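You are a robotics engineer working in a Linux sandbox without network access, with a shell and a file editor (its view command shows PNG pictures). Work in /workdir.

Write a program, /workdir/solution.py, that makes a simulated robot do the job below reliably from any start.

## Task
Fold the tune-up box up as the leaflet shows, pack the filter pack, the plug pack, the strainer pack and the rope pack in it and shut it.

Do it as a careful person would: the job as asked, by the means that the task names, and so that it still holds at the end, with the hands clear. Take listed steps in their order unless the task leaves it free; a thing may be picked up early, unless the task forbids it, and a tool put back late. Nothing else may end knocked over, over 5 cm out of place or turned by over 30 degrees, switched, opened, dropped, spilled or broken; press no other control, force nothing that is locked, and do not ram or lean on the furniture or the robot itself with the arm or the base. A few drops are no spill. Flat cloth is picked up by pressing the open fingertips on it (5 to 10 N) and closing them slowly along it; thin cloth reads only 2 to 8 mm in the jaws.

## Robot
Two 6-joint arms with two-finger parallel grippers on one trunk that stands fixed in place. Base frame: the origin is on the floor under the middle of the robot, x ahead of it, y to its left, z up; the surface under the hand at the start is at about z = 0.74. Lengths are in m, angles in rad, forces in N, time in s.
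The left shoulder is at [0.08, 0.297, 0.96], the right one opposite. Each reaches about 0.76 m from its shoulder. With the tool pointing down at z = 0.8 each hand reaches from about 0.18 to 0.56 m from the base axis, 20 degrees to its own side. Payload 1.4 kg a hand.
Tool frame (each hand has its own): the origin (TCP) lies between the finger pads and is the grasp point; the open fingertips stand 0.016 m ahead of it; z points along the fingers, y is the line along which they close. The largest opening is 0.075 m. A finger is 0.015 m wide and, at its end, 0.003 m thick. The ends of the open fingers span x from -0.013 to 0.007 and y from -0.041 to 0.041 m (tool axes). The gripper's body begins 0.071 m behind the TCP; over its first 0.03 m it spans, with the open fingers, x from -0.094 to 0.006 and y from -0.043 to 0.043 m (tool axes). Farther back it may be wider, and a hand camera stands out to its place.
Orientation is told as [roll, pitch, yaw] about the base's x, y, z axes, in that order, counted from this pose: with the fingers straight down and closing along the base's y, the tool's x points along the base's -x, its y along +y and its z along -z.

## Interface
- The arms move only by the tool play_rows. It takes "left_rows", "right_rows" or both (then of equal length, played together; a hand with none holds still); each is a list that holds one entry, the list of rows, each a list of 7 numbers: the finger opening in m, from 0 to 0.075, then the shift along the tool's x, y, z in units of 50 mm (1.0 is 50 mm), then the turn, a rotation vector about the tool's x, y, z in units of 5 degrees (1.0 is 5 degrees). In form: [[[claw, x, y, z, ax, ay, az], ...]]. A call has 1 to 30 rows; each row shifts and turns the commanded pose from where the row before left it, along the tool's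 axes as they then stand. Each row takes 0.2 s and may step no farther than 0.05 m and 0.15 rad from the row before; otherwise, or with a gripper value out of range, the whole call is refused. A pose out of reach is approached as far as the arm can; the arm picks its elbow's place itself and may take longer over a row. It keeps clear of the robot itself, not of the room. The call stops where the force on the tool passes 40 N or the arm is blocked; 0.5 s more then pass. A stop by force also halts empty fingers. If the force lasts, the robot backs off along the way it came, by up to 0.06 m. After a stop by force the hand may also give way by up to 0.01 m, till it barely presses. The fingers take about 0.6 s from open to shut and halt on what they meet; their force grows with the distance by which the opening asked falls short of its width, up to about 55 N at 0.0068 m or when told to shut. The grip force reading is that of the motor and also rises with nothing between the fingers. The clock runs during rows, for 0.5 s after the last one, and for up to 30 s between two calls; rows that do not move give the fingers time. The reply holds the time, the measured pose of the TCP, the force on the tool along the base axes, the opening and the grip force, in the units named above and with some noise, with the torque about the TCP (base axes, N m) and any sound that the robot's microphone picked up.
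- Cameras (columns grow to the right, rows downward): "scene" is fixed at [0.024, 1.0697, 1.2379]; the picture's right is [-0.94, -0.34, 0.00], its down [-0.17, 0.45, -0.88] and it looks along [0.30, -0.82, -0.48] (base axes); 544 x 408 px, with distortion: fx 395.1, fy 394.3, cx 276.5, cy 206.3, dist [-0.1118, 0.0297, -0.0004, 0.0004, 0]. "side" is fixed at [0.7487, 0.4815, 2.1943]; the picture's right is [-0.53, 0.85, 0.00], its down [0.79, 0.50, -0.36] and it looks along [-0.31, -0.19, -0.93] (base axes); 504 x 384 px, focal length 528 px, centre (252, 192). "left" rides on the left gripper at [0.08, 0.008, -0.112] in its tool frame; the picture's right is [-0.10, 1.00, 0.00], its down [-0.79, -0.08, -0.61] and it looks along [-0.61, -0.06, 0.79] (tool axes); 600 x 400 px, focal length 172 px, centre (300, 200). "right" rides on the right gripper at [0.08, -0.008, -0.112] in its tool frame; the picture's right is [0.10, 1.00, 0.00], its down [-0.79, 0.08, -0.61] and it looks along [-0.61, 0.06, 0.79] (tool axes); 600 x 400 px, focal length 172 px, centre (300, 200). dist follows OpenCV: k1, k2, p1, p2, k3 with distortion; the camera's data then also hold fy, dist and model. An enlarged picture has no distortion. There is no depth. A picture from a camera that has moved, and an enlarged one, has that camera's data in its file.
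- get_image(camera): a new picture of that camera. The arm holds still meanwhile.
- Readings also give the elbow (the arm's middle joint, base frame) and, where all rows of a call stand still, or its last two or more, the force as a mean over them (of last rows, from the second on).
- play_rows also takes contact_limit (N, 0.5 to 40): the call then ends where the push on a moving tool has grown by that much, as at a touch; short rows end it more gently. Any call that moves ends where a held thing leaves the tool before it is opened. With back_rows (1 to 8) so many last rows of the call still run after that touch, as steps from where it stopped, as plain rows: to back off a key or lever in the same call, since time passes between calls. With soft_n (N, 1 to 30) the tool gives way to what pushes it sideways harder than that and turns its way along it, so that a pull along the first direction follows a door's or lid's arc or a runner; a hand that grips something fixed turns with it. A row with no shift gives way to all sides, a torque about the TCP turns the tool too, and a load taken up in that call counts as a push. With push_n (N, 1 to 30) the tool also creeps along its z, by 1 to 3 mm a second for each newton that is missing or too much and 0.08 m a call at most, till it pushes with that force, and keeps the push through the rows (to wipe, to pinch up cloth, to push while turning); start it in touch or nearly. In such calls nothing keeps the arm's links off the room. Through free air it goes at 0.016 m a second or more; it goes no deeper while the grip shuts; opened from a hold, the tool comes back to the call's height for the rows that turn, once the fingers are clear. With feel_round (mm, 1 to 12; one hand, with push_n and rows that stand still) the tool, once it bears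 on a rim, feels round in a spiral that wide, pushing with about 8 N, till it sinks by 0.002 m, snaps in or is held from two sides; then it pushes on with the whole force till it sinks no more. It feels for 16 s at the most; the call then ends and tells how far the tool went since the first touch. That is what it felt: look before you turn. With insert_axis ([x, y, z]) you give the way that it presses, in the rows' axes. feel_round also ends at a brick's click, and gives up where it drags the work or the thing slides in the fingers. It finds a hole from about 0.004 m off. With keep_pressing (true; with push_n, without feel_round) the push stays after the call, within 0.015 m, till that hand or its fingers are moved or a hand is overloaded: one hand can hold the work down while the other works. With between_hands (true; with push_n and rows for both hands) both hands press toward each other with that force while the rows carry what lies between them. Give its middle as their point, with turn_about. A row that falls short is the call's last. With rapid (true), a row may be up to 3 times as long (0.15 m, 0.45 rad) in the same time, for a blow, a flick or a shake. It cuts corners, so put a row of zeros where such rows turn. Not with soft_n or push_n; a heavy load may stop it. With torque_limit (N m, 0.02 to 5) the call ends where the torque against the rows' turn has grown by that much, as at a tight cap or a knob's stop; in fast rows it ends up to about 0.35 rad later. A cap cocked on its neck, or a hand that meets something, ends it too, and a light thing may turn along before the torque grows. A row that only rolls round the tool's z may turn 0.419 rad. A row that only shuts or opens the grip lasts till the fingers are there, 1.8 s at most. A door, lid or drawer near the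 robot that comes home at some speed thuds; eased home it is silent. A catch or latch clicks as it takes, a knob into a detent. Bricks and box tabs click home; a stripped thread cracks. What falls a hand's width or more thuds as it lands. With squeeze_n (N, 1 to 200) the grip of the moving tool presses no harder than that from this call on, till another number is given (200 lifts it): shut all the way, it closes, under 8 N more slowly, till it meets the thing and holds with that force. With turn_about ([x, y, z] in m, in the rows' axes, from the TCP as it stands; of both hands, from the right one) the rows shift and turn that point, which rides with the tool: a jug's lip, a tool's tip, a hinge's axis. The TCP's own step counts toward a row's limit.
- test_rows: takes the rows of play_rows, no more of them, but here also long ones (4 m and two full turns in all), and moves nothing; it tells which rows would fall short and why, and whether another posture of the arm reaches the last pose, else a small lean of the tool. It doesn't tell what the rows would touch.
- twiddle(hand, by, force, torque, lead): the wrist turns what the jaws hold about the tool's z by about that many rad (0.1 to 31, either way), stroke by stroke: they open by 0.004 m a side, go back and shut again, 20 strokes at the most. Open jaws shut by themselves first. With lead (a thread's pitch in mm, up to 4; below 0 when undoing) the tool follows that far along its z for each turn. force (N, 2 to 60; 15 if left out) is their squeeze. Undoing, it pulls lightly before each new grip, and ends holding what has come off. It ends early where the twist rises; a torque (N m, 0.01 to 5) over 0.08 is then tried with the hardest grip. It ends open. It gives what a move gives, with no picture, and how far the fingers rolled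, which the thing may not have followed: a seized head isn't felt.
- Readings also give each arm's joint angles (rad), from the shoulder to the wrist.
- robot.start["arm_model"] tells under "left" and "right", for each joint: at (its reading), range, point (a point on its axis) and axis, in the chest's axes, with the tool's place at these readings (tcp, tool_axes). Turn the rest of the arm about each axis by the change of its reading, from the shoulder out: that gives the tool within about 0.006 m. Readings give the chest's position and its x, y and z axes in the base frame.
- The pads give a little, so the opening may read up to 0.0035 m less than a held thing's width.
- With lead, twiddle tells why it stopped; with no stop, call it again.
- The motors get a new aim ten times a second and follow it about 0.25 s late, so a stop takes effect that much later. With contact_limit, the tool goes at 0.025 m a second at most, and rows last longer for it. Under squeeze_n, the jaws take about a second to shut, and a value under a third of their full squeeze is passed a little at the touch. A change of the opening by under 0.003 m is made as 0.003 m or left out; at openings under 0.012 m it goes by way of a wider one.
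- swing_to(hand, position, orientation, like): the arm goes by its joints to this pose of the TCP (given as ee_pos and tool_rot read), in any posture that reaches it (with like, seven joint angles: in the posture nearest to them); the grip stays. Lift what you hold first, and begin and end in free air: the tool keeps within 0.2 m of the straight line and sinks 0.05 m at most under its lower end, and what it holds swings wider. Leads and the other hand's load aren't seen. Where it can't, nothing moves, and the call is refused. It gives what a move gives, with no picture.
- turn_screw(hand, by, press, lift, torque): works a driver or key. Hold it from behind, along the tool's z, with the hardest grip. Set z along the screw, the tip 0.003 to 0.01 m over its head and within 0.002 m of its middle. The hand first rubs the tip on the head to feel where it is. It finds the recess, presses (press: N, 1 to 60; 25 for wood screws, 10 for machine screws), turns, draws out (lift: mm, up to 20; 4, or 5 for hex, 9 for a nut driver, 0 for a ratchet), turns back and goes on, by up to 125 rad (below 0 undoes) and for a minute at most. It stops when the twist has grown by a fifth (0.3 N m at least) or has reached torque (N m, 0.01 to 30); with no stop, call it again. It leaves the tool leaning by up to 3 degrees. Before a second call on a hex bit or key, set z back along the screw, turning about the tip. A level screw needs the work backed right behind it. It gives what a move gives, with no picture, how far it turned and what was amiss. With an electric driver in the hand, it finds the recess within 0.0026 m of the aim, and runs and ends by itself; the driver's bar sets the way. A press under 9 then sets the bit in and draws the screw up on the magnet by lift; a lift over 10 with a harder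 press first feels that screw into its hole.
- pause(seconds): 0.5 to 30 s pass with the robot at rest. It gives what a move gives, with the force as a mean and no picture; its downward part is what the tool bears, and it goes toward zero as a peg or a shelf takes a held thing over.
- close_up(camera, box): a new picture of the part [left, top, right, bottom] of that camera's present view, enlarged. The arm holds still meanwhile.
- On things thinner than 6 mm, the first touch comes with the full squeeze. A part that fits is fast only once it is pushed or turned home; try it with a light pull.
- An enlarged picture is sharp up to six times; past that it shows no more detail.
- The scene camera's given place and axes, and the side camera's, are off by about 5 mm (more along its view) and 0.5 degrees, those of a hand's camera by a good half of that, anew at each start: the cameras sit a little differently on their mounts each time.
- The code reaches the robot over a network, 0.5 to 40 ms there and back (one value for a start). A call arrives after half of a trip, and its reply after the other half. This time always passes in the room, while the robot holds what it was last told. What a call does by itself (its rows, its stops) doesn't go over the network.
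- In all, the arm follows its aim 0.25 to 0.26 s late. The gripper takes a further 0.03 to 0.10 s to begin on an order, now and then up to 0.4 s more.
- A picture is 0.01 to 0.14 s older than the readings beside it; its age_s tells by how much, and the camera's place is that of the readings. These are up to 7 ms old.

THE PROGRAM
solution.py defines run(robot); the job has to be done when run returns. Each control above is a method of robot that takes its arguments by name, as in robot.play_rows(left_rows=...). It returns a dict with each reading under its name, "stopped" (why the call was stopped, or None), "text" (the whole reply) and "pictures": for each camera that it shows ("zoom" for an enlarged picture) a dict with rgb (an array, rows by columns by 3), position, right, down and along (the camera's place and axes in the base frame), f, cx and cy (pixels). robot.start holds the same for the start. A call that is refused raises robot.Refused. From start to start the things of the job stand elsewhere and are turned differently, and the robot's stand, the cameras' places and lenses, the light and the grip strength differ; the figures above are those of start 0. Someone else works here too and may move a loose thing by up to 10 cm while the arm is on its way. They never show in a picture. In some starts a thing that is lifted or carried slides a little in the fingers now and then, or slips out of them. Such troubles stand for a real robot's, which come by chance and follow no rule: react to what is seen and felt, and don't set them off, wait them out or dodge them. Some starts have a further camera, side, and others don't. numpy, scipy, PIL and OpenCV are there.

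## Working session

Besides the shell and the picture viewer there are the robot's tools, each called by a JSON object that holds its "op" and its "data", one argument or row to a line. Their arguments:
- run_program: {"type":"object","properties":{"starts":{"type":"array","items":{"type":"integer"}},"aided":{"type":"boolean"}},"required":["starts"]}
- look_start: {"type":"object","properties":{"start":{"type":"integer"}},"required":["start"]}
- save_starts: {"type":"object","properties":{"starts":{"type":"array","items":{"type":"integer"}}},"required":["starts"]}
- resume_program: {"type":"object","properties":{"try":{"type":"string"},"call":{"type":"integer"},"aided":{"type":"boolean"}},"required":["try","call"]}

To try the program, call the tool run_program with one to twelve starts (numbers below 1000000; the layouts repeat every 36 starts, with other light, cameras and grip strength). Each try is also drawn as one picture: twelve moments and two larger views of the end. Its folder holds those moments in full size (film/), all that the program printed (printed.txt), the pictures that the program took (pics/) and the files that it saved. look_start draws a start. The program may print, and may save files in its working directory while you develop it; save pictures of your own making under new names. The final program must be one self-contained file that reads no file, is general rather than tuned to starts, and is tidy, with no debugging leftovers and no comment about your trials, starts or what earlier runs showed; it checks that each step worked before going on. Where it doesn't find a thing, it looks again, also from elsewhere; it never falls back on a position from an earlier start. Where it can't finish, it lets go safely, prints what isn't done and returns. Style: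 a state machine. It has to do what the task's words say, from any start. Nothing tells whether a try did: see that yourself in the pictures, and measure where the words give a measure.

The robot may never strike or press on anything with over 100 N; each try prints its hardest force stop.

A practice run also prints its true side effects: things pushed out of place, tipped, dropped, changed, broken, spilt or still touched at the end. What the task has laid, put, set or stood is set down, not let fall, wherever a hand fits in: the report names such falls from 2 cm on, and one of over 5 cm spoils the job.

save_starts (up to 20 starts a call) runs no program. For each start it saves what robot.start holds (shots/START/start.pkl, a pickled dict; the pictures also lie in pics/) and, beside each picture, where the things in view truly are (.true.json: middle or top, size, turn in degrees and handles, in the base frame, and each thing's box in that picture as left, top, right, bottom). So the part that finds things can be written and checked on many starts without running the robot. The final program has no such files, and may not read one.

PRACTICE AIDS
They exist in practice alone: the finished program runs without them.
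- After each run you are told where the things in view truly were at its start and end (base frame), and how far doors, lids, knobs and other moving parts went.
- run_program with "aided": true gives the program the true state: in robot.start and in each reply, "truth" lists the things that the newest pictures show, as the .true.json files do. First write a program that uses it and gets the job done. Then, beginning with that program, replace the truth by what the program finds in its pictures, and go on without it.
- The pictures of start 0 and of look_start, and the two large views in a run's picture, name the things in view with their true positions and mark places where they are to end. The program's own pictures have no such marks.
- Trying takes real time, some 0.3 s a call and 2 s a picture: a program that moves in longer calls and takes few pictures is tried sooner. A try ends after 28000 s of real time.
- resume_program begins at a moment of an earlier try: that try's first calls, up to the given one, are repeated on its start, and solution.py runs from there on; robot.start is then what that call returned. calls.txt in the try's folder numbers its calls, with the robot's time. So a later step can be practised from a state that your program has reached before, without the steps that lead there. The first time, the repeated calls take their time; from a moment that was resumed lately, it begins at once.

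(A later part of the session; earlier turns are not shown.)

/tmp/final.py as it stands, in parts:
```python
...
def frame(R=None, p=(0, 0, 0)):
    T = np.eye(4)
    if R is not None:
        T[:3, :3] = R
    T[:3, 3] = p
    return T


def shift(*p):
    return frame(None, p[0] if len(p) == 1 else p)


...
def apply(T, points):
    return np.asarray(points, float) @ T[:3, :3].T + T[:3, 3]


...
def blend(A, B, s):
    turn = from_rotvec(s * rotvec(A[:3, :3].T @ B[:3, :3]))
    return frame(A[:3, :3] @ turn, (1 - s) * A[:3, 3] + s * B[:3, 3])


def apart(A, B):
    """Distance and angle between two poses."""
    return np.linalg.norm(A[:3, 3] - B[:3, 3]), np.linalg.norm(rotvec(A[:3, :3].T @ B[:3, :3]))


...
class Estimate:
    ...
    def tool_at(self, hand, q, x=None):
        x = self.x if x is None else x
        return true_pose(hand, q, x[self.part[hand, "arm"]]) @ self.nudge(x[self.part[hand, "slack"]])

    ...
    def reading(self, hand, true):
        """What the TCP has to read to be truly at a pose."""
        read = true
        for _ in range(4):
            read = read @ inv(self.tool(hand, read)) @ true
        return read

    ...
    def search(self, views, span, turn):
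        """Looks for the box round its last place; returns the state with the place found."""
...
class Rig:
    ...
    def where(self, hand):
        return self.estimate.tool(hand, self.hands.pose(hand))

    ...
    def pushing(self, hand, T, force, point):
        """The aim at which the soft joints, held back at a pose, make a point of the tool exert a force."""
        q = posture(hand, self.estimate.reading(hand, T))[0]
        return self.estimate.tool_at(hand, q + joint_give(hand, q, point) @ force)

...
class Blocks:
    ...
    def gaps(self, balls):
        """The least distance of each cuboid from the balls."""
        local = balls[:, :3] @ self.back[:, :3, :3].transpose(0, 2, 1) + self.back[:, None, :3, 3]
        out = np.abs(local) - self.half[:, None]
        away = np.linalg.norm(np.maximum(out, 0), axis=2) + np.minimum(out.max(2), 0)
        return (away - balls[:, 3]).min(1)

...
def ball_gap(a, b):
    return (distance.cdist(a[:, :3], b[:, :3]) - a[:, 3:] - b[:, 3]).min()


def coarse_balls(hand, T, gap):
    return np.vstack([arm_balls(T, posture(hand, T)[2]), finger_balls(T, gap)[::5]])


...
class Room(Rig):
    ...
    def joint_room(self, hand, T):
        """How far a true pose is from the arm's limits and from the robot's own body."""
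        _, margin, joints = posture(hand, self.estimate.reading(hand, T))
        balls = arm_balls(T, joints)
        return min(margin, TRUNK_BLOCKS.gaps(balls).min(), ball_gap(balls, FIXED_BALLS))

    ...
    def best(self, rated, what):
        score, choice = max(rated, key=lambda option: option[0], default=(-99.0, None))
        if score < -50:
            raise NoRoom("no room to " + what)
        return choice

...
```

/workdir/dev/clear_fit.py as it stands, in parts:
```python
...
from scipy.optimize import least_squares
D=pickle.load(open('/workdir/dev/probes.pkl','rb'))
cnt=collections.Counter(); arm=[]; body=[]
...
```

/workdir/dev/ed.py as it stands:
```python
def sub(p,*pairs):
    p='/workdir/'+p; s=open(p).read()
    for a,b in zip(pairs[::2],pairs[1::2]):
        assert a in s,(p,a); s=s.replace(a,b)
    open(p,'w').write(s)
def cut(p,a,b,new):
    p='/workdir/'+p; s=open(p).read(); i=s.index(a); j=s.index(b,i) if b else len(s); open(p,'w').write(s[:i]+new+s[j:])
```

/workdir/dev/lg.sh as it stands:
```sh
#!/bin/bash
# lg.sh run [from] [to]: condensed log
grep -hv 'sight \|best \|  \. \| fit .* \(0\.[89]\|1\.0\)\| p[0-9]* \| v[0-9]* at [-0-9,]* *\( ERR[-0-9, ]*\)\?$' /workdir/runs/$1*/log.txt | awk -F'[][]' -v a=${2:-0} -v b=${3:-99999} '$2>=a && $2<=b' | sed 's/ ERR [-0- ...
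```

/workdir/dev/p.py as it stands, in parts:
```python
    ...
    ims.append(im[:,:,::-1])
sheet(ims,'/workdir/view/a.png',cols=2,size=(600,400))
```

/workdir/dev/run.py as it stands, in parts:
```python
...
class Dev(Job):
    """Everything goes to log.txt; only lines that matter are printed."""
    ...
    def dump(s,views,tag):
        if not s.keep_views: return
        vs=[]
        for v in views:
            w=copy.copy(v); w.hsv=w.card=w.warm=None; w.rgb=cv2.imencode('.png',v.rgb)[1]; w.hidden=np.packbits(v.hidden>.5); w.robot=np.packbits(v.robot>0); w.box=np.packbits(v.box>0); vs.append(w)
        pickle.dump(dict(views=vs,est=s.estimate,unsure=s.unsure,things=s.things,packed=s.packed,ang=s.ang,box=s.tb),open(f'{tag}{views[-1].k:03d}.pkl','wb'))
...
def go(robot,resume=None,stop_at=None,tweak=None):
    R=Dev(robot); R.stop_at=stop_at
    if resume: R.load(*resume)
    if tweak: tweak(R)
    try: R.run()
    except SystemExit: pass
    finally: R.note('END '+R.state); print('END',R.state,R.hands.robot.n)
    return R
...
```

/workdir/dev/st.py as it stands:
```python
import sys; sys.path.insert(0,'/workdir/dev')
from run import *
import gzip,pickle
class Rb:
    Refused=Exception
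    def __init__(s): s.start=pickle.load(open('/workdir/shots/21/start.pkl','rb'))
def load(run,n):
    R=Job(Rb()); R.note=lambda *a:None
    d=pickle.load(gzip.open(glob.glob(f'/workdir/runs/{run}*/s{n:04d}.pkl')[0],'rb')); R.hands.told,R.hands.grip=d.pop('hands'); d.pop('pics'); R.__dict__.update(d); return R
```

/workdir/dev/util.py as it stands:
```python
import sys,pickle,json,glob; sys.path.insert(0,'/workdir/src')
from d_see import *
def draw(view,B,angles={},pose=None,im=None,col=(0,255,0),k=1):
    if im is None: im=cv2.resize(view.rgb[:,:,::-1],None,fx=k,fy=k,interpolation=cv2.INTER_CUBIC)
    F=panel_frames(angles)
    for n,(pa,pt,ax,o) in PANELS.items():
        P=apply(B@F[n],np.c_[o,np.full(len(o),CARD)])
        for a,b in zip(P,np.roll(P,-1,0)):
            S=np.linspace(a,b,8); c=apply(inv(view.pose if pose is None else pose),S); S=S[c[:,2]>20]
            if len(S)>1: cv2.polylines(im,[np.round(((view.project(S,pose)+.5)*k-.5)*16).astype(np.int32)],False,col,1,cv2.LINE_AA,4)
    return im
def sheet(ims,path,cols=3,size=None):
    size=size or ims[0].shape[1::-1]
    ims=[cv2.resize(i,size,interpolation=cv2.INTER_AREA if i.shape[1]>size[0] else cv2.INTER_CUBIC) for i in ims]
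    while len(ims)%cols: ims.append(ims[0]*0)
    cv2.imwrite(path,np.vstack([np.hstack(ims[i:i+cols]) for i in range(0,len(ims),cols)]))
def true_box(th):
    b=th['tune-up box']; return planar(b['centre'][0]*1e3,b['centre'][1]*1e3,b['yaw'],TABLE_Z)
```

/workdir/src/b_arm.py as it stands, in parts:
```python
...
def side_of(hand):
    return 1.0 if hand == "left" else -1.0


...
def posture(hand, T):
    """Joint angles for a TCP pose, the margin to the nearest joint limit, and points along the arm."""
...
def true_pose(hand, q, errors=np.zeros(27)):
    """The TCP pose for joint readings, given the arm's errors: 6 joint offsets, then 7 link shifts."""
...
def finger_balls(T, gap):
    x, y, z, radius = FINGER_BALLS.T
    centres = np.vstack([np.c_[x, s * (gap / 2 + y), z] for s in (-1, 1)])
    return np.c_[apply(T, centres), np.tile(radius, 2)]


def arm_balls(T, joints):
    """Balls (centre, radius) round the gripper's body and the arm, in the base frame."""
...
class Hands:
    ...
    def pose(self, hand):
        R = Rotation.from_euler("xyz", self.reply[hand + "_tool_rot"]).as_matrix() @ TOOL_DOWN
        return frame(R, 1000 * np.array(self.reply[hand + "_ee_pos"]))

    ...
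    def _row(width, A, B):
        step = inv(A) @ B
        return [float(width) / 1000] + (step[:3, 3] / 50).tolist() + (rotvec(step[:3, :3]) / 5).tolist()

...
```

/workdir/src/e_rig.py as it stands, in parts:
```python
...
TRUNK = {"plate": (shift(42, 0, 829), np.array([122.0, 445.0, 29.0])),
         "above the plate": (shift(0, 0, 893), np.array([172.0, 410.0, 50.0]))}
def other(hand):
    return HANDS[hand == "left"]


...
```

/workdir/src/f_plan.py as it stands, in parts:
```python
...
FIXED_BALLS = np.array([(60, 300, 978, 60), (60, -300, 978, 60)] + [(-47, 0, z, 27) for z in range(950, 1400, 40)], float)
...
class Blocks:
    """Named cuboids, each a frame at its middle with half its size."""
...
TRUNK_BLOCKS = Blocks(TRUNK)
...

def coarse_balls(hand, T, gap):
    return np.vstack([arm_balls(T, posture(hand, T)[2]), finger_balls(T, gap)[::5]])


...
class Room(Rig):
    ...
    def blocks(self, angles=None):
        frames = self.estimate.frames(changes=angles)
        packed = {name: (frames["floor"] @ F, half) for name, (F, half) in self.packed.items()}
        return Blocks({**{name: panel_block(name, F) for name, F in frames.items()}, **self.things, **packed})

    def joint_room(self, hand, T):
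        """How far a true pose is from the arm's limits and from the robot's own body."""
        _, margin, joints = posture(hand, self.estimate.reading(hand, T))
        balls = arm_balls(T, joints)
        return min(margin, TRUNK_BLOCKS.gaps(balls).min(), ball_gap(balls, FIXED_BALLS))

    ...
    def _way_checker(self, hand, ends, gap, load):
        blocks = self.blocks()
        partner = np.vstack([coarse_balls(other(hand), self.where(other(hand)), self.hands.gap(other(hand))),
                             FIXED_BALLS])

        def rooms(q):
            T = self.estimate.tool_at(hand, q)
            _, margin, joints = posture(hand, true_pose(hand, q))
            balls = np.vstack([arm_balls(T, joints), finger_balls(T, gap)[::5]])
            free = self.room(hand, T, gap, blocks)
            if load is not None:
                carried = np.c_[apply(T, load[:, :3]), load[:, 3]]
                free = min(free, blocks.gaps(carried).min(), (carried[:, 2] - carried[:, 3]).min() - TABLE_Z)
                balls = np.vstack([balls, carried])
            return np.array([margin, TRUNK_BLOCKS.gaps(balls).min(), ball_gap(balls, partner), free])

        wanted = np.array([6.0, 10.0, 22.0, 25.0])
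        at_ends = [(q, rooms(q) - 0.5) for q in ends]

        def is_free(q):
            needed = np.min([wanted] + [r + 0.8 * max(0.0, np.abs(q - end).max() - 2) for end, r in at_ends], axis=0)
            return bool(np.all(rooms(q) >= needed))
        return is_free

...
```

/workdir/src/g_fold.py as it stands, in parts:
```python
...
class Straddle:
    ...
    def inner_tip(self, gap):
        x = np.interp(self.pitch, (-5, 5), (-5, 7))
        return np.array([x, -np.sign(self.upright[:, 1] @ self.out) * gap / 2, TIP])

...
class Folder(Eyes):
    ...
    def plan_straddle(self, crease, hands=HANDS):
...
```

```bash
cd /workdir; cat > dev/t2.py <<'E'
import sys; sys.path.insert(0,'/workdir/dev')
from st import *
def show(R,h,T,tag):
    Tr=R.estimate.reading(h,T); q,m,j=posture(h,Tr); b=arm_balls(Tr,j); bt=arm_balls(T,j)
    g=np.array([TRUNK_BLOCKS.gaps(x[None]).min() for x in b])
    print(tag,'q',q,'m%.0f'%m,'trunk(read) %.0f ball %d'%(g.min(),g.argmin()),'fixed %.0f'%ball_gap(b,FIXED_BALLS),'jr %.0f'%R.joint_room(h,T),Tr[:3,3])
for run,n,crease in (('112_start18',210,'near side'),('112_start35',776,'near wing'),('112_start9',750,'near wing')):
    try: R=load(run,n)
    except Exception as e: print(e,sorted(glob.glob(f'/workdir/runs/{run}/s0[7]*'))); continue
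    p=R.plan_straddle(crease); print(run,p.hand,p.along,p.side,p.pitch,p.angle,R.estimate.x[R.estimate.part['place']])
    h=p.hand
    for tag,T in (('plan-8',p.pose(-3,height=-8)),('plan43',p.pose(43,62)),('plan37',p.pose(37,13)),('stand',p.pose(-4.5)),('push22',R.pushing(h,p.pose(-4.5),-22*Z,p.inner_tip(-p.gap))),('push30',R.pushing(h,p.pose(-4.5),-30*Z,p.inner_tip(-p.gap))),('roll40',R.pushing(h,p.pose(40,45),-33*Z,p.inner_tip(45)))): show(R,h,T,tag)
E
python3 dev/t2.py
```

```text
112_start18 left 0 1 -20 -0.054819216278797184 [376.9 135.4  -3.7]
plan-8 q [ 35.7  15.9 150.3  -2.   74.6 -54.8] m25 trunk(read) 23 ball 28 fixed 96 jr 23 [258.4 145.7 748.7]
plan43 q [ 23.3  48.3  99.7  65.   57.6 -71.1] m23 trunk(read) 117 ball 16 fixed 185 jr 23 [274.6 148.7 768.8]
plan37 q [ 23.2  47.8 101.   58.   59.3 -70. ] m30 trunk(read) 126 ball 16 fixed 184 jr 30 [291.8 147.3 753.1]
stand q [ 36.3  13.2 151.4  -1.8  75.5 -54.4] m24 trunk(read) 23 ball 28 fixed 92 jr 23 [258.1 145.6 756.2]
push22 q [ 36.3  13.9 152.    0.2  77.8 -55.4] m23 trunk(read) 19 ball 28 fixed 90 jr 19 [250.2 160.6 750.4]
push30 q [ 36.3  14.1 152.2   1.   78.7 -55.8] m23 trunk(read) 18 ball 28 fixed 89 jr 18 [247.3 166.1 748.5]
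roll40 q [ 23.4  48.5 101.6  48.2  63.9 -73.9] m40 trunk(read) 148 ball 0 fixed 184 jr 40 [325.1 146.9 726.8]
112_start35 left 212 1 0 -0.3101179251839521 [364.6   1.5   5.3]
plan-8 q [ 42.3  16.3 150.    9.5  93.5 -39.2] m25 trunk(read) 9 ball 24 fixed 97 jr 12 [229.  197.4 749.4]
plan43 q [ 24.   44.5 109.1  63.2  72.  -64.4] m25 trunk(read) 85 ball 16 fixed 176 jr 25 [242.3 203.9 771.1]
plan37 q [ 23.7  44.2 110.1  56.9  74.5 -62.8] m31 trunk(read) 94 ball 16 fixed 175 jr 31 [259.4 205.1 755.4]
stand q [ 43.3  13.7 150.7  10.4  94.7 -38.3] m24 trunk(read) 6 ball 24 fixed 93 jr 11 [228.7 197.2 756.8]
push22 q [ 43.3  14.2 151.1   8.2  93.2 -37.7] m24 trunk(read) 5 ball 24 fixed 93 jr 11 [228.6 190.9 753.2]
push30 q [ 43.3  14.4 151.2   7.4  92.6 -37.5] m24 trunk(read) 5 ball 24 fixed 92 jr 10 [228.5 188.7 751.9]
roll40 q [ 24.1  44.5 110.5  43.7  73.5 -68.8] m44 trunk(read) 124 ball 0 fixed 174 jr 44 [302.2 183.  724.4]
list index out of range ['/workdir/runs/112_start9/s0704.pkl', '/workdir/runs/112_start9/s0726.pkl', '/workdir/runs/112_start9/s0748.pkl', '/workdir/runs/112_start9/s0764.pkl', '/workdir/runs/112_start9/s0788.pkl']
```

```bash
cd /workdir; cat > dev/probe2.py <<'E'
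import sys; sys.path.insert(0,'/workdir/dev')
from run import *
import re
def run(robot):
    R=Dev(robot); H=R.hands; rng=np.random.default_rng(1); out=[]
    R.hands.go('right',frame(TOOL_DOWN,(250,-390,930)))
    R.hands.go('left',frame(TOOL_DOWN,(380,250,900)),settle=2)
    for i in range(420):
        cam=rng.choice([90,270,rng.uniform(0,360)])+rng.uniform(-30,30)
        Rm=rot(Y,rng.uniform(-25,15))@rot(X,rng.uniform(-25,25))@aim(-Z,rot(Z,cam)@X)
        y=rng.uniform(0,380); z=rng.uniform(745,800)
        A=frame(Rm,(380,y,z)); B=frame(Rm,(150,y,z))
        if posture('left',A)[1]<5 or posture('left',blend(A,B,.5))[1]<2: continue
        T0=H.told['left']; q0=posture('left',T0)[0]; q1=posture('left',A)[0]
        tr=[T0]+[true_pose('left',q0+s*(q1-q0)) for s in (.25,.5,.75)]+[A,B]
        r=robot.test_rows(left_rows=[[H._row(60,a,b) for a,b in zip(tr,tr[1:])]])
        out.append((A,B,r['text']))
    pickle.dump(out,open('/workdir/dev/probes2.pkl','wb')); print(len(out))
E
cat > solution.py <<'E'
import sys; sys.path.insert(0,'/workdir/dev')
from probe2 import run
E
```

```text
(no output)
```

{"op": "run_program", "data": {
  "starts": [0],
  "aided": true
}}

```text
start 0: the program ran to its end; ended at 5 s after 316 calls; force stops 0; side effects: none; picture: runs/116_start0/film.png
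truly, at the start (base frame, m): tune-up box middle [0.415, 0.329, 0.741], turned 22.0 degrees; filter pack middle [0.283, -0.048, 0.753], turned -109.0 degrees; tune-up box inside top [0.414, 0.331, 0.743], turned 22.0 degrees; plug pack middle [0.28, 0.083, 0.752], turned 173.0 degrees; strainer pack middle [0.492, 0.034, 0.754], turned -161.0 degrees; rope pack middle [0.626, -0.037, 0.752], turned -42.0 degrees; tune-up box left side middle [0.301, 0.283, 0.741], turned to 0.0 degrees (shut 90.0, open 0.0); tune-up box left front ear middle [0.343, 0.179, 0.741], turned to -0.0 degrees (shut 90.0, open 0.0); tune-up box left back ear middle [0.259, 0.387, 0.741], turned to 0.0 degrees (shut 90.0, open 0.0); tune-up box front wall middle [0.458, 0.224, 0.741], turned to -0.0 degrees (shut 90.0, open 0.0); tune-up box back wall middle [0.372, 0.434, 0.741], turned to -0.0 degrees (shut 90.0, open 0.0); tune-up box wall top middle [0.469, 0.197, 0.741], turned to -0.0 degrees (shut 90.0, open 0.0); tune-up box inner wall middle [0.48, 0.17, 0.741], turned to -0.0 degrees (shut 90.0, open 0.0); tune-up box left lid wing middle [0.226, 0.495, 0.741], turned to 0.0 degrees (shut 90.0, open 0.0); tune-up box right side middle [0.529, 0.376, 0.741], turned to 0.0 degrees (shut 90.0, open 0.0); tune-up box lid middle [0.332, 0.534, 0.741], turned to 0.0 degrees (shut 90.0, open 0.0)
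truly, at the end (base frame, m): tune-up box middle [0.415, 0.329, 0.741], turned 22.0 degrees; filter pack middle [0.283, -0.048, 0.753], turned -109.0 degrees; tune-up box inside top [0.414, 0.331, 0.743], turned 22.0 degrees; plug pack middle [0.28, 0.083, 0.752], turned 173.0 degrees; strainer pack middle [0.492, 0.034, 0.754], turned -161.0 degrees; rope pack middle [0.626, -0.037, 0.752], turned -42.0 degrees; tune-up box front wall middle [0.458, 0.224, 0.741], turned to -0.0 degrees (shut 90.0, open 0.0); tune-up box left front ear middle [0.343, 0.179, 0.741], turned to -0.0 degrees (shut 90.0, open 0.0); tune-up box left side middle [0.301, 0.283, 0.741], turned to 0.0 degrees (shut 90.0, open 0.0); tune-up box wall top middle [0.469, 0.197, 0.741], turned to -0.0 degrees (shut 90.0, open 0.0); tune-up box inner wall middle [0.48, 0.17, 0.741], turned to -0.0 degrees (shut 90.0, open 0.0); tune-up box back wall middle [0.372, 0.434, 0.741], turned to -0.0 degrees (shut 90.0, open 0.0); tune-up box left back ear middle [0.259, 0.387, 0.741], turned to 0.0 degrees (shut 90.0, open 0.0); tune-up box right front ear middle [0.571, 0.271, 0.741], turned to -0.0 degrees (shut 90.0, open 0.0); tune-up box right side middle [0.529, 0.376, 0.741], turned to 0.0 degrees (shut 90.0, open 0.0); tune-up box right back ear middle [0.487, 0.48, 0.741], turned to 0.0 degrees (shut 90.0, open 0.0)
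truly, parts that move: tune-up box left side turns from 90 (shut) to 0 (open) degrees: 0 at the start, 0 to 0 on the way, 0 at the end; tune-up box left front ear turns from 90 (shut) to 0 (open) degrees: -0 at the start, -0 to -0 on the way, -0 at the end; tune-up box left back ear turns from 90 (shut) to 0 (open) degrees: 0 at the start, 0 to 0 on the way, 0 at the end; tune-up box front wall turns from 90 (shut) to 0 (open) degrees: -0 at the start, -0 to -0 on the way, -0 at the end; tune-up box back wall turns from 90 (shut) to 0 (open) degrees: -0 at the start, -0 to -0 on the way, -0 at the end; tune-up box wall top turns from 90 (shut) to 0 (open) degrees: -0 at the start, -0 to -0 on the way, -0 at the end; tune-up box inner wall turns from 90 (shut) to 0 (open) degrees: -0 at the start, -0 to -0 on the way, -0 at the end; tune-up box left lid wing turns from 90 (shut) to 0 (open) degrees: 0 at the start, 0 to 0 on the way, 0 at the end
314
```

```bash
cd /workdir; cat > dev/probe2fit.py <<'E'
import sys; sys.path.insert(0,'/workdir/dev')
from run import *
import re,collections
P=pickle.load(open('/workdir/dev/probes2.pkl','rb')); D=[]; c=collections.Counter()
for A,B,t in P:
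    m=re.search(r'row (\d+): ([^;]*); short by ([\d.]+) m and ([\d.]+) rad',t)
    if not m: c['none']+=1; continue
    c[m[1]+m[2]]+=1
    if m[1]=='5' and 'body' in m[2]: D.append(shift(1000*float(m[3]),0,0)@B)
if __name__=='__main__':
    print(c); by=collections.defaultdict(list)
    for T in D:
        q,m,j=posture('left',T); b=arm_balls(T,j); g=np.array([TRUNK_BLOCKS.gaps(x[None]).min() for x in b]); by[int(g.argmin())].append(g.min())
    for k in sorted(by): print(k,len(by[k]),np.percentile(by[k],[0,25,50,75,100]))
E
python3 dev/probe2fit.py
```

```text
Counter({"5the arm would meet the robot's body": 311, '5joint 6 at its end (1 is at the shoulder)': 3})
0 51 [ 4.4 11.4 12.9 16.2 25.2]
3 19 [-1.3  9.9 13.6 17.9 24.9]
4 2 [15.9 16.8 17.8 18.8 19.7]
7 1 [14.9 14.9 14.9 14.9 14.9]
8 2 [14.5 16.2 18.  19.7 21.5]
11 1 [14.8 14.8 14.8 14.8 14.8]
12 2 [16.7 16.8 16.9 17.  17.1]
15 1 [16.6 16.6 16.6 16.6 16.6]
16 18 [10.6 14.  16.9 17.8 21.2]
19 15 [11.3 12.5 15.3 17.3 20. ]
23 28 [-19.6 -11.7  -4.3   2.   11.1]
24 127 [-67.5 -23.9  -9.6   0.7  16.5]
25 1 [7.8 7.8 7.8 7.8 7.8]
28 43 [-34.6 -17.6  -5.6   4.5  15.8]
```

```bash
cd /workdir; cat > dev/t3.py <<'E'
from probe2fit import *
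old=pickle.load(open('/workdir/dev/probes.pkl','rb'))
O=[]
for k,g,L,A,B,t in old:
    m=re.search(r'row (\d+): ([^;]*); short by ([\d.]+) m and ([\d.]+) rad',t)
    if m and m[1]=='2' and 'body' in m[2]: O.append(blend(B,A,1000*float(m[3])/apart(A,B)[0]))
print(len(O))
S=[('left',T) for T in D]+[('right',T) for T in O]
pickle.dump(S,open('/workdir/dev/bound.pkl','wb'))
img=np.full((900,1500,3),255,np.uint8)
for h,T in S:
    q,m,j=posture(h,T); y=abs(j[3][1]); col=tuple(int(c) for c in cv2.applyColorMap(np.uint8([[min(255,y*.6)]]),cv2.COLORMAP_JET)[0,0])
    for k,p in enumerate((j[2],j[3],apply(T,(-44,0,-78)))):
        cv2.circle(img,(int(k*500+(p[0]-20)*1.6),int(880-(p[2]-740)*2)),3,col,-1)
for k in range(3):
    for x in (100,150,200,250,300): cv2.line(img,(int(k*500+(x-20)*1.6),0),(int(k*500+(x-20)*1.6),900),(200,200,200)); cv2.putText(img,str(x),(int(k*500+(x-20)*1.6),890),0,.4,(0,0,0))
for z in range(750,1200,50): cv2.line(img,(0,int(880-(z-740)*2)),(1500,int(880-(z-740)*2)),(200,200,200)); cv2.putText(img,str(z),(0,int(880-(z-740)*2)),0,.4,(0,0,0))
cv2.imwrite('/workdir/view/a.png',img)
E
cd dev; python3 t3.py
```

```text
98
```

View /workdir/view/a.png

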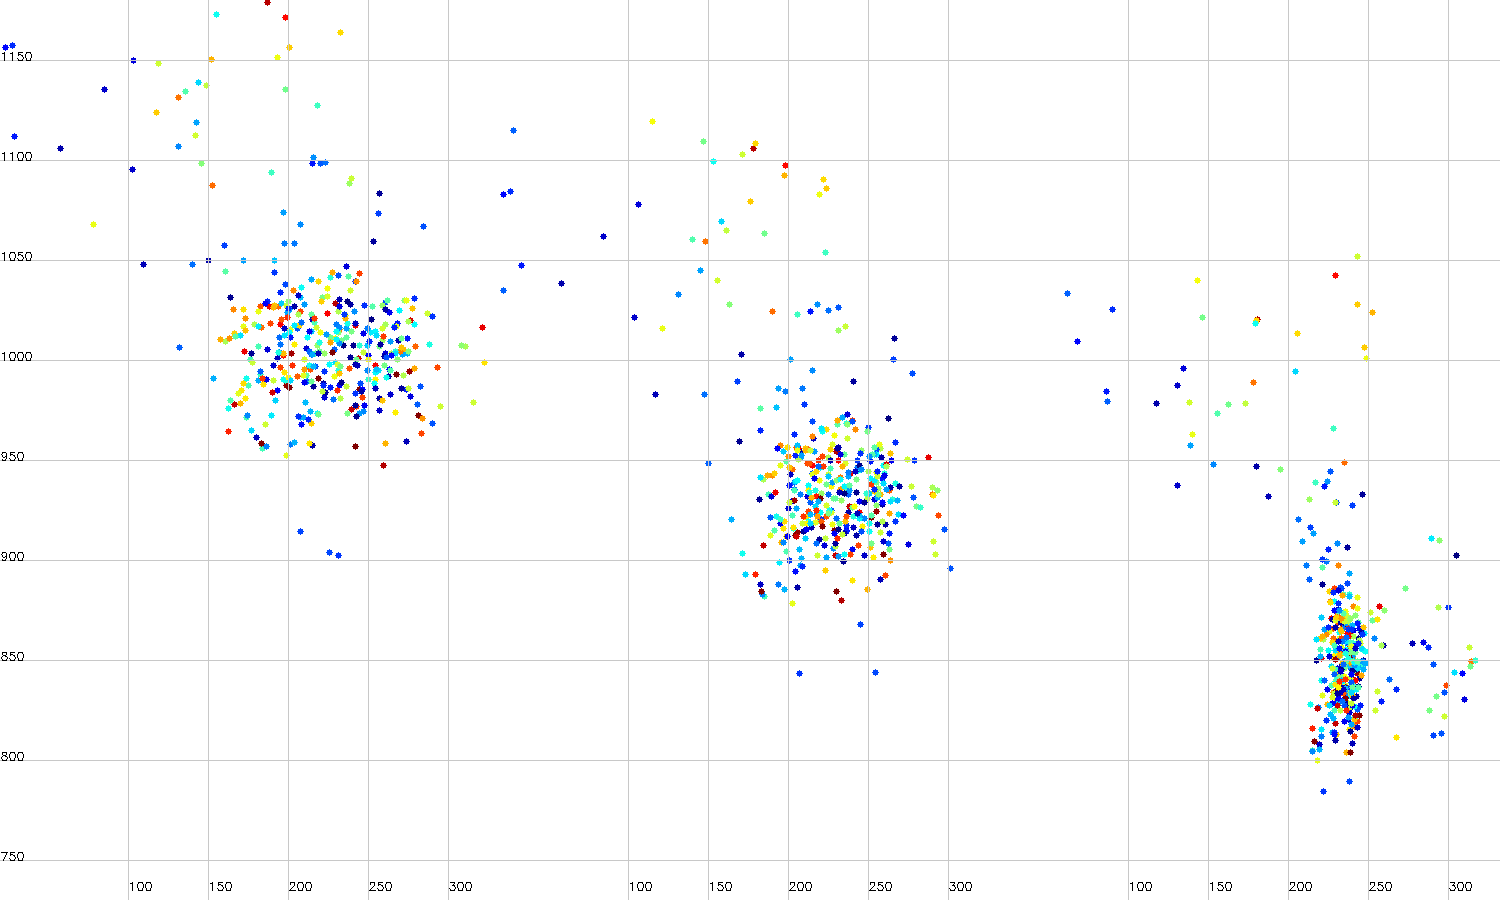

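```bash
cd /workdir; cat > dev/t4.py <<'E'
import sys; sys.path.insert(0,'/workdir/dev')
from run import *
S=pickle.load(open('/workdir/dev/bound.pkl','rb'))
J=[posture(h,T) for h,T in S]
BB=np.array([np.vstack([arm_balls(T,j[2]),finger_balls(T,60)[::5]]) for (h,T),j in zip(S,J)])
def gaps(p):
    lo=np.array([-200,-p[4],p[1]]); hi=np.array([p[0],p[4],p[2]]); a=BB[:,:,:3]
    out=np.maximum(lo-a,a-hi); d=np.linalg.norm(np.maximum(out,0),axis=2)+np.minimum(out.max(2),0)-BB[:,:,3]
    f=np.array([(distance.cdist(b[:,:3],FIXED_BALLS[:,:3])-b[:,3:]-FIXED_BALLS[:,3]).min() for b in BB])
    return d,f
def res(p):
    d,f=gaps(p); return np.minimum(d.min(1)-p[3],f)
p0=np.array([164,800,858,20,445.])
r=optimize.least_squares(lambda p:np.r_[res(p),(p-p0)*.05],p0,loss='soft_l1',f_scale=2,diff_step=1e-3,x_scale=10)
print(r.x); e=res(r.x); d,f=gaps(r.x); k=np.where(f<d.min(1)-r.x[3],-1,d.argmin(1))
for b in sorted(set(k)): print(b,(k==b).sum(),np.percentile(e[k==b],[0,10,50,90,100]))
for i in np.argsort(-np.abs(e))[:14]: print(i,S[i][0],k[i],round(e[i]),J[i][0],S[i][1][:3,3])
E
python3 dev/t4.py
```

```text
[197.5 799.1 861.6 -17.1 415.4]
-1 32 [-19.4  -4.9   2.   16.   26.2]
0 41 [-9.5 -3.3  0.9  3.5  8.3]
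3 17 [-12.4  -4.    1.2   4.7   5. ]
4 3 [-1.3 -1.1 -0.3  0.9  1.2]
7 2 [0.6 0.9 1.9 2.9 3.1]
11 2 [1.1 1.5 3.1 4.7 5.1]
16 49 [-14.9  -5.2   0.8   4.9   7.6]
19 33 [-12.3  -2.6   2.    5.2   7.9]
21 7 [-14.2 -13.1 -11.8  -4.5  -3.6]
22 4 [-11.4  -9.7  -5.4  -4.2  -3.9]
23 1 [-3.4 -3.4 -3.4 -3.4 -3.4]
24 59 [-28.  -20.8  -3.5   2.6   8.9]
35 5 [-2.6 -2.6 -1.3 11.  15.1]
36 2 [-1.5 -1.3 -0.5  0.3  0.5]
40 3 [-6.8 -6.4 -4.9 -4.7 -4.6]
43 11 [-9.5 -9.3 -0.7  2.4  9.6]
44 4 [0.8 1.1 1.7 3.8 4.6]
45 10 [-2.2 -1.9  0.4  5.6  6.3]
46 50 [-4.1 -2.6 -0.1  5.2  7.4]
47 8 [-6.5 -5.4  0.  12.4 13.3]
48 1 [0. 0. 0. 0. 0.]
52 1 [-2.4 -2.4 -2.4 -2.4 -2.4]
54 1 [-6.2 -6.2 -6.2 -6.2 -6.2]
55 13 [-11.8  -4.9  -0.8   2.1  15.3]
56 5 [-1.3 -1.2  0.5  4.4  6. ]
57 14 [-0.4  2.6  4.  11.2 11.4]
58 31 [-3.9 -3.4  0.3 12.1 29.7]
313 right 58 30 [ 78.3   9.3 137.8   3.9 138.8 -85.8] [275.  -21.5 914.4]
147 left 24 -28 [ 52.5  24.7 136.5   0.1 101.8   2. ] [269.   81.5 748.8]
352 right -1 26 [ 30.4 -39.4 149.3  58.6  85.2 -74. ] [ 195.  -253.5  896.4]
394 right 24 -25 [ 42.6   0.3 158.8 -25.6 115.8  22.2] [ 323.  -136.   828.1]
405 right 24 -25 [ 58.1  26.6 126.9   7.1 115.   10.5] [291.  -48.  773.9]
28 left 24 -23 [ 57.7  46.3  97.   38.4 118.8  37.4] [302.   23.5 750.1]
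279 left 24 -21 [ 22.4  15.1 148.3  -0.5 108.9  28.8] [304.  236.1 758.4]
350 right -1 21 [ 36.5 -19.8 140.4  72.2  83.  -81.2] [ 163.  -252.1  898.7]
308 left 24 -21 [ 14.6   9.6 153.3  -7.5  92.9  27.3] [307.  223.7 768.3]
398 right 24 -21 [ 27.7  16.7 149.  -15.4  84.4  33.2] [ 307.  -124.5  766.2]
326 right 24 -20 [ 24.7  -6.1 159.8  -7.3 127.9  32.1] [ 317.  -274.   825.6]
334 right -1 -19 [ 34.2 -70.7 169.8  35.7  58.8 101.2] [ 128.  -105.   937.3]
1 left 24 -19 [ 36.2  19.8 141.7   6.5 114.2   6.6] [298.  204.5 763.1]
353 right -1 19 [ -15.7  -48.6  153.1   61.8   55.3 -112.5] [ 217.  -280.6  908.1]
```

```bash
cd /workdir; cat > dev/t5.py <<'E'
import sys; sys.path.insert(0,'/workdir/dev')
from run import *
S=pickle.load(open('/workdir/dev/bound.pkl','rb'))
S=[(h,T) for h,T in S if T[2,3]<860]
J=[posture(h,T) for h,T in S]; TT=np.array([T for h,T in S]); sg=np.array([side_of(h) for h,T in S])
AB=np.array([arm_balls(T,j[2])[len(PALM_BALLS):] for (h,T),j in zip(S,J)])
init=np.array([(-80,0,-70,45),(-44,0,-70,45),(-10,0,-70,45),(83,0,-120,30),(-44,0,-150,30),(-20,0,-10,25)],float)
def parts(p):
    b=p[4:4+init.size].reshape(-1,4); c=np.einsum('nij,nkj->nki',TT[:,:3,:3],b[None,:,:3]*np.c_[np.ones_like(sg),sg,np.ones_like(sg)][:,None])+TT[:,None,:3,3]
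    balls=np.concatenate([np.concatenate([c,np.tile(b[None,:,3:],(len(S),1,1))],2),AB[:,:3]+np.c_[np.zeros((3,3)),p[-3:]]],1)
    lo=np.array([-200,-p[3],p[1]]); hi=np.array([p[0],p[3],p[2]]); a=balls[:,:,:3]
    out=np.maximum(lo-a,a-hi); return np.linalg.norm(np.maximum(out,0),axis=2)+np.minimum(out.max(2),0)-balls[:,:,3]
p0=np.r_[164,800,858,445.,init.ravel(),0,0,0]; best=None; rng=np.random.default_rng(0)
w=np.r_[.3,.3,.3,.3,np.full(init.size+3,.02)]
for t in range(25):
    r=optimize.least_squares(lambda p:np.r_[parts(p).min(1),(p-p0)*w],p0+rng.normal(size=len(p0))*12*(t>0),loss='soft_l1',f_scale=1.5,x_scale=10,max_nfev=60)
    if best is None or r.cost<best.cost: best=r
p=best.x; print(best.cost,p[:4],p[4:4+init.size].reshape(-1,4),p[-3:]); d=parts(p); e=d.min(1); k=d.argmin(1)
for b in sorted(set(k)): print(b,(k==b).sum(),np.percentile(e[k==b],[0,10,50,90,100]))
E
python3 dev/t5.py
```

```text
664.5432595450345 [154.9 796.4 856.5 445. ] [[ -88.2  -55.2  -62.6   19.5]
 [ -39.7    5.6  -50.6   76.4]
 [   0.3  -57.3  -57.6   17.8]
 [  82.     7.7 -124.8   26.8]
 [ -37.7    6.2 -155.6   29.5]
 [  -0.3  -41.8   10.4   16. ]] [2.4 2.7 6. ]
0 101 [-2.5 -1.3  0.2  1.1  3.3]
1 128 [-19.3  -6.7   0.1   6.   12. ]
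2 82 [-2.  -0.9  0.1  0.8  1.7]
3 50 [-4.5 -1.7 -0.1  2.4  5.5]
5 10 [-0.7 -0.6 -0.2  1.2  2.9]
7 1 [0. 0. 0. 0. 0.]
```

```bash
cd /workdir; sed -i 's/^init=.*/init=np.array([(-88,-55,-62,19),(-88,55,-62,19),(0,-55,-58,19),(0,55,-58,19),(83,0,-120,27),(-44,0,-150,30),(0,-42,10,16),(0,42,10,16)],float)/; s/range(25)/range(6)/' dev/t5.py; python3 dev/t5.py
```

```text
223.8932440349947 [153.7 797.6 857.7 440.5] [[ -87.7  -54.9  -62.8   21.1]
 [ -86.8   52.6  -58.2   22.7]
 [  -2.2  -54.4  -56.6   22.4]
 [  -2.3   54.1  -60.8   22.5]
 [  82.6    7.3 -126.6   27.2]
 [ -39.4    0.4 -148.2   40. ]
 [  -0.3  -40.4    9.1   18. ]
 [   0.7   36.9    4.9   20.7]] [ 0.  -0.1  0. ]
0 105 [-5.7 -1.4  0.1  1.1  6.1]
1 32 [-5.4 -1.5  0.1  1.   5. ]
2 93 [-2.2 -1.2 -0.1  1.3  8.6]
3 70 [-1.7 -0.9  0.   0.9  2.4]
4 46 [-5.4 -1.9  0.1  1.9  3.2]
5 6 [-1.  -0.6  0.1  0.5  0.8]
6 12 [-2.4 -1.1 -0.1  1.3  2.9]
7 8 [-1.2 -1.1 -0.3  1.9  2.9]
```

```bash
cd /workdir; cat > dev/t6.py <<'E'
import sys; sys.path.insert(0,'/workdir/dev')
from run import *
S=pickle.load(open('/workdir/dev/bound.pkl','rb'))
J=[posture(h,T) for h,T in S]
W=np.array([(x, y, -60, 22) for x in (-88, -45, -2) for y in (-54, 0, 54)] + [(83, 0, -126, 29), (-40, 0, -148, 40)] + [(0, y, 7, 19) for y in (-39, 39)],float)
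BB=np.array([np.vstack([np.c_[apply(T,W[:,:3]),W[:,3]],arm_balls(T,j[2])[len(PALM_BALLS):]]) for (h,T),j in zip(S,J)])
def parts(p):
    lo=np.array([-200,-441,798]); hi=np.array([154,441,858]); a=BB[:,:,:3]
    out=np.maximum(lo-a,a-hi); d=(np.linalg.norm(np.maximum(out,0),axis=2)+np.minimum(out.max(2),0)-BB[:,:,3]).min(1)
    F1=np.array([(p[0],s*300,z,r) for s in (-1,1) for z,r in ((p[1],p[2]),(p[3],p[4]))]); F2=np.array([(p[5],0,z,p[6]) for z in range(950,1400,40)])
    return np.array([d]+[[ball_gap(b,F) for b in BB] for F in (F1,F2)]).T
p0=np.array([60,978,60,900,50,-47,27.])
r=optimize.least_squares(lambda p:np.r_[parts(p).min(1),(p-p0)*.1],p0,loss='soft_l1',f_scale=2,x_scale=10)
for p in (p0,r.x):
    print(p); d=parts(p); e=d.min(1); k=d.argmin(1)
    for b in sorted(set(k)): print(b,(k==b).sum(),np.percentile(e[k==b],[0,10,50,90,100]))
for i in np.argsort(-np.abs(e))[:8]: print(i,S[i][0],k[i],round(e[i]),J[i][0],S[i][1][:3,3])
E
python3 dev/t6.py; grep -n "TRUNK\|FIXED_BALLS" src/*.py | cut -c1-170
```

```text
[ 60. 978.  60. 900.  50. -47.  27.]
0 373 [-10.6  -2.7  -0.1   1.8   7. ]
1 28 [-19.4 -15.1  -6.    3.5   6.1]
2 8 [-10.8  -8.6  -1.3   3.6   7. ]
[ 48.6 964.4  65.4 899.7  49.5 -44.2  22.9]
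0 377 [-10.6  -2.6  -0.1   1.8   7. ]
1 25 [-12.3  -8.1   0.3   7.   10.2]
2 7 [-9.  -7.4  0.2  5.6  8.6]
357 right 1 -12 [ 28.4 -41.4 155.6  53.4  44.9 -49. ] [ 113.  -164.   896.1]
388 right 0 -11 [ 50.   13.9 162.2  -7.1 119.3 -28.2] [ 240.  -240.1  763.4]
367 right 1 10 [ 55.2 -23.  133.6  72.6 113.6  10.6] [ 172.  -242.4  946.1]
390 right 0 -10 [ 71.1  41.5  85.4  51.2  98.3 -82.1] [262.   83.6 826. ]
358 right 1 -9 [-26.6 -26.  135.7  70.3  38.5 -43.9] [ 220.  -255.8  969.8]
335 right 2 -9 [ 95.1  20.7  94.5  54.4 137.2  54.3] [124.   80.7 942.6]
334 right 1 -9 [ 34.2 -70.7 169.8  35.7  58.8 101.2] [ 128.  -105.   937.3]
377 right 1 9 [  6.9 -20.9 134.5  74.8  62.2 -29.7] [ 155.  -229.9  940.3]
src/e_rig.py:6:TRUNK = {"plate": (shift(42, 0, 829), np.array([122.0, 445.0, 29.0])),
src/e_rig.py:76:        plate, half = TRUNK["plate"]
src/f_plan.py:6:FIXED_BALLS = np.array([(60, 300, 978, 60), (60, -300, 978, 60)] + [(-47, 0, z, 27) for z in range(950, 1400, 40)], float)
src/f_plan.py:37:TRUNK_BLOCKS = Blocks(TRUNK)
src/f_plan.py:75:        return min(margin, TRUNK_BLOCKS.gaps(balls).min(), ball_gap(balls, FIXED_BALLS))
src/f_plan.py:108:                             FIXED_BALLS])
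src/f_plan.py:119:            return np.array([margin, TRUNK_BLOCKS.gaps(balls).min(), ball_gap(balls, partner), free])
src/g_fold.py:278:                and Blocks({**TRUNK, **self.things}).gaps(np.c_[edges, np.full(len(edges), 8.0)]).min() > 0)
```

```bash
cd /workdir; cat > dev/t7.py <<'E'
import sys; sys.path.insert(0,'/workdir/dev')
from run import *
import re
old=pickle.load(open('/workdir/dev/probes.pkl','rb')); O=[]
for k,g,L,A,B,t in old:
    m=re.search(r'row (\d+): ([^;]*); short by ([\d.]+) m and ([\d.]+) rad',t)
    if m and m[1]=='2' and 'other arm' in m[2]: O.append((g,L,blend(B,A,1000*float(m[3])/apart(A,B)[0])))
print(len(O))
def hull(h,T,g,p):
    W=np.array([(x, y, -60, p[0]) for x in (-88, -66,-45,-23, -2) for y in (-54,-27, 0,27, 54)] + [(83, 0, -126, p[1]),(40,0,-124,p[5]), (-40, 0, -148, p[2]),(-44,0,-105,p[2])] + [(0, y*(g/2+9), 7, p[3]) for y in (-1, 1)]+[(-15, y*(g/2+14), -25, p[3]) for y in (-1, 1)],float)
    return np.vstack([np.c_[apply(T,W[:,:3]),W[:,3]],arm_balls(T,posture(h,T)[2])[len(PALM_BALLS):]+(0,0,0,p[4])])
print('old',np.percentile([ball_gap(coarse_balls('left',L,g),coarse_balls('right',T,g)) for g,L,T in O],[0,5,25,50,75,95,100]))
f=lambda p:np.array([ball_gap(hull('left',L,g,p),hull('right',T,g,p)) for g,L,T in O])
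p0=np.array([22,29,40,19,0,12.]); print('hull',np.percentile(f(p0),[0,5,25,50,75,95,100]))
r=optimize.least_squares(lambda p:np.r_[f(p),(p-p0)*.05],p0,loss='soft_l1',f_scale=2); print(r.x,np.percentile(f(r.x),[0,5,25,50,75,95,100]))
E
python3 dev/t7.py
```

```text
322
old [-30.  -19.5 -10.2  -4.4   0.4   6.1  14.8]
hull [-52.9 -40.7 -31.4 -20.4  -7.8   0.4   7.9]
[ 4.2 12.7 13.8  6.1 -1.1 -0.7] [-24.5  -9.6  -4.2   0.    3.5  11.8  27.7]
```

```bash
cd /workdir; python3 - <<'E'
import sys; sys.path.insert(0,'dev')
from ed import *
sub('src/e_rig.py','''TRUNK = {"plate": (shift(42, 0, 829), np.array([122.0, 445.0, 29.0])),
         "above the plate": (shift(0, 0, 893), np.array([172.0, 410.0, 50.0]))}''','''PLATE = shift(32, 0, 828), np.array([122.0, 441.0, 30.0])          # the trunk's plate: its middle and half size''')
sub('src/e_rig.py','''        plate, half = TRUNK["plate"]
        parts = [apply(plate, CORNERS * half), rod''','''        parts = [apply(PLATE[0], CORNERS * (PLATE[1] + (10, 4, 0))), rod''')
sub('src/f_plan.py','''for z in range(950, 1400, 40)], float)
''','''for z in range(950, 1400, 40)], float)
HAND_HULL = np.array([(x, y, -60, 22) for x in (-88, -45, -2) for y in (-54, 0, 54)]
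                     + [(83, 0, -126, 29), (-40, 0, -148, 40), (0, -39, 7, 19), (0, 39, 7, 19)], float)
''')
sub('src/f_plan.py','TRUNK_BLOCKS = Blocks(TRUNK)','TRUNK = Blocks({"plate": PLATE})')
sub('src/f_plan.py','''def coarse_balls(''','''def body_gap(T, joints):
    """How far an arm is from where the robot stops it short of its own body."""
    balls = np.vstack([np.c_[apply(T, HAND_HULL[:, :3]), HAND_HULL[:, 3]], arm_balls(T, joints)[len(PALM_BALLS):]])
    return min(TRUNK.gaps(balls)[0], ball_gap(balls, FIXED_BALLS))


def coarse_balls(''')
sub('src/f_plan.py','''        _, margin, joints = posture(hand, self.estimate.reading(hand, T))
        balls = arm_balls(T, joints)
        return min(margin, TRUNK_BLOCKS.gaps(balls).min(), ball_gap(balls, FIXED_BALLS))''','''        reading = self.estimate.reading(hand, T)
        _, margin, joints = posture(hand, reading)
        return min(margin, body_gap(reading, joints) - 5)''')
sub('src/f_plan.py','''        partner = np.vstack([coarse_balls(other(hand), self.where(other(hand)), self.hands.gap(other(hand))),
                             FIXED_BALLS])
''','''        partner = coarse_balls(other(hand), self.where(other(hand)), self.hands.gap(other(hand)))
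''')
sub('src/f_plan.py','''            T = self.estimate.tool_at(hand, q)
            _, margin, joints = posture(hand, true_pose(hand, q))
''','''            T, reading = self.estimate.tool_at(hand, q), true_pose(hand, q)
            _, margin, joints = posture(hand, reading)
''')
sub('src/f_plan.py','''                free = min(free, blocks.gaps(carried).min(), (carried[:, 2] - carried[:, 3]).min() - TABLE_Z)
                balls = np.vstack([balls, carried])
            return np.array([margin, TRUNK_BLOCKS.gaps(balls).min(), ball_gap(balls, partner), free])''','''                free = min(free, blocks.gaps(carried).min(), TRUNK.gaps(carried)[0],
                           (carried[:, 2] - carried[:, 3]).min() - TABLE_Z)
                balls = np.vstack([balls, carried])
            return np.array([margin, body_gap(reading, joints), ball_gap(balls, partner), free])''')
sub('src/f_plan.py','wanted = np.array([6.0, 10.0, 22.0, 25.0])','wanted = np.array([6.0, 14.0, 22.0, 25.0])')
sub('src/g_fold.py','Blocks({**TRUNK, **self.things}).gaps(np.c_[edges, np.full(len(edges), 8.0)])','Blocks({"plate": PLATE, **self.things}).gaps(np.c_[edges, np.full(len(edges), 10.0)])')
E
cat dev/plan_all.py; W=170 dev/lg.sh 112_start4 740 812 | grep -v " roll \| level "
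```

```text
"""Kinematic dry run of the whole job on the saved layouts, with stubbed seeing."""
import sys; sys.path.insert(0,'/workdir/dev')
from run import *
from mock import Mock
import json,traceback
EDGE={0:186,1:196,2:282,3:248,4:188,5:340,6:192,7:188,8:242,9:248,10:188,11:180,12:190,13:288,14:244,15:232,16:240,17:182,18:234,19:286,20:292,21:288,22:236,23:192,24:188,25:286,26:182,27:190,28:206,29:340,30:240,31:292,32:242,33:290,34:242,35:242}
END={k:e for e,ks in {-445:(0,1,7,24,26,28,30),-495:(3,5,12,15,25,27,31,32,34),-545:(4,6,13,19,22,29,35),-595:(8,9,10,11,14,18,23,33),-645:(2,16,17,20,21)}.items() for k in ks}
EST=pickle.load(open('/workdir/dev/start_est.pkl','rb'))
def truth(k):
    th={}
    for f in glob.glob(f'/workdir/shots/{k}/pics/*.true.json'): th.update({t['name']:t for t in json.load(open(f))['things']})
    return th
class Dry(Job):
    def __init__(s,k):
        m=Mock(k); super().__init__(m); s.th=truth(k); s.kk=k; s.out=[]
        s.hands.force=lambda h:np.array([0,0,.1]); s.bear_down=lambda h,T,*a,**k:s.go(h,T); s.level=lambda p:None
        s.look=lambda h:None; s.refind_box=lambda v:None; s.overview=lambda m=0:None; s.fit_box=lambda *a:True
        s.see_held=lambda h,n,g:g; s.find_packs=lambda n:None
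    def note(s,t,*h): pass
    def view(s,c,around=None): return None if s.state!='survey' or s.edges else s.prepare(c,s.hands.robot.start['pictures'][c])
    def survey(s):
        s.find_box=lambda:s.estimate.move_box(true_box(s.th)); s.find_box()
        s.estimate=copy.deepcopy(EST[s.kk]); s.find_leaflet(); s.estimate=Estimate(); s.find_box(); s.edges=[(X,EDGE[s.kk]),(Y,END[s.kk])]
        for n in PACK_SIZES:
            t=s.th[n+' pack']; s.put(n,planar(t['centre'][0]*1e3,t['centre'][1]*1e3,t['yaw'],t['centre'][2]*1e3))
        Estimate.fit_fingertips=lambda *a:True
        [s.learn_arm(h) for h in HANDS]; s.learn_hands(); s.out.append('O%d'%len(list(s.outlooks()))); s.out.append(''.join(sorted(h[0] for h in s.learnt))); return 'make_room'
    def spot_packs(s,c,names,doubt=0): return []
    def take(s,name,hand,*a): s.hands.robot.width=PACK_SIZES[name][1]/1e3; super().take(name,hand,*a); s.out.append(hand[0]+':'+name[:2])
    def set_down(s,g,in_box): n=s.held[1]; super().set_down(g,in_box); s.out[-1]+='>box' if in_box else '>'+ints(s.pose_of(n)[:2,3])
    def fetch(s,name,hand,*a): super().fetch(name,hand,*a); s.out.append(hand[0]+':fetch '+name[:2])
    def drag(s,g): super().drag(g); s.out.append('@'+ints([*g[:2,3],heading(g[:,0])]))
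    def pull_in(s): super().pull_in(); s.out.append('PULL')
    def bend(s,p):
        s.park(other(p.hand)); s.travel(p.hand,p.pose(0,height=65),grip=p.gap); s.out.append(p.hand[0]+':'+SHORT[p.crease])
        a=s.angle(p.crease); s.assume({p.crease:12 if a<5 else {'ridge':16,'flap':60}.get(p.crease,45 if a<40 else 86)})
        if a>=5: s.out.pop()
    def push_ear(s,h,ear,R): super().push_ear(h,ear,R); s.assume({ear:85}); s.out.append(SHORT[ear])
    def lock_front(s): super().lock_front(); s.hands.heard_click=True; s.out.append('F')
    def rock(s,*a): super().rock(*a); s.out.append('rock')
    def recover(s):
        s.out.append('TROUBLE('+s.why+')')
        if sum(o.startswith('TROUBLE') for o in s.out)>=2: raise SystemExit
        super().recover()
    def step(s):
        try: return super().step()
        except Trouble as e: s.why=s.state+': '+str(e); raise
def one(k):
    t=time.time(); R=Dry(k); import io
    with contextlib.redirect_stdout(io.StringIO()):
        try: R.run()
        except SystemExit: pass
        except Exception: R.out.append(traceback.format_exc()[-600:])
    if R.state!='done': pickle.dump({a:getattr(R,a) for a in ('estimate','things','packed','edges','state','held')},open(f'/tmp/dry{k}.pkl','wb'))
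    return f"{k} {R.state} {time.time()-t:.0f}s "+' '.join(R.out)
if __name__=='__main__':
    import multiprocessing as mp
    ks=list(map(int,sys.argv[1:])) or range(36)
    with mp.Pool(2) as p:
        for l in p.imap(one,ks): print(l,flush=True)
[752] 1225s    v146 at 459,-19,20 nBE=106/86 nW=34/34
[752] 1225s == fold_lid_edges
[754] 1227s    v147 at 459,-18,20 nBE=107/86
[759] 1232s touched 0 | l -112,243,4 F=-2,2,13 g=47.8/0N
[760] 1233s pressed | l -113,245,4 F=-1,-1,22 g=47.9/0N
[774] 1254s    v149 at 459,-19,19 nBE=107/86 nW=45/44
[774] 1254s == fold_lid_edges
[776] 1256s    v150 at 459,-19,19 nBE=107/86
[780] 1261s touched -3 | l -95,242,5 F=-2,2,8 g=74.8/0N
[781] 1262s pressed | l -97,244,4 F=0,0,14 g=75.0/0N
[785] 1277s held {nW=150} | l -65,243,9 F=-2,0,12 g=14.6/0N
[789] 1280s    v152 at 459,-19,19 nBE=106/86 nW=89/89
[789] 1280s == fold_lid_edges
[789] 1280s == set_tray_down
[791] 1283s    v153 at 460,-19,19 nBE=106/86
[794] 1287s gripped | l -96,31,73 F=0,0,0 g=2.1/54N
[795] 1290s tilt 0 <moved 3,-20,0> | l -98,-5,29 F=-2,4,2 g=2.1/54N
[796] 1291s opened | l -99,-6,29 F=-1,2,0 g=30.1/0N
[799] 1293s    v155 at 460,-27,20 B=35/36 nBE=106/88
[799] 1293s == set_tray_down
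[799] 1293s RECOVER there is no place on the table for this step
[806] 1302s    v158 at 459,-29,19 nBE=106/88
[809] 1302s == set_tray_down
[809] 1302s RECOVER there is no place on the table for this step
[812] 1302s    v164 at 459,-28,19 nBE=107/88
```

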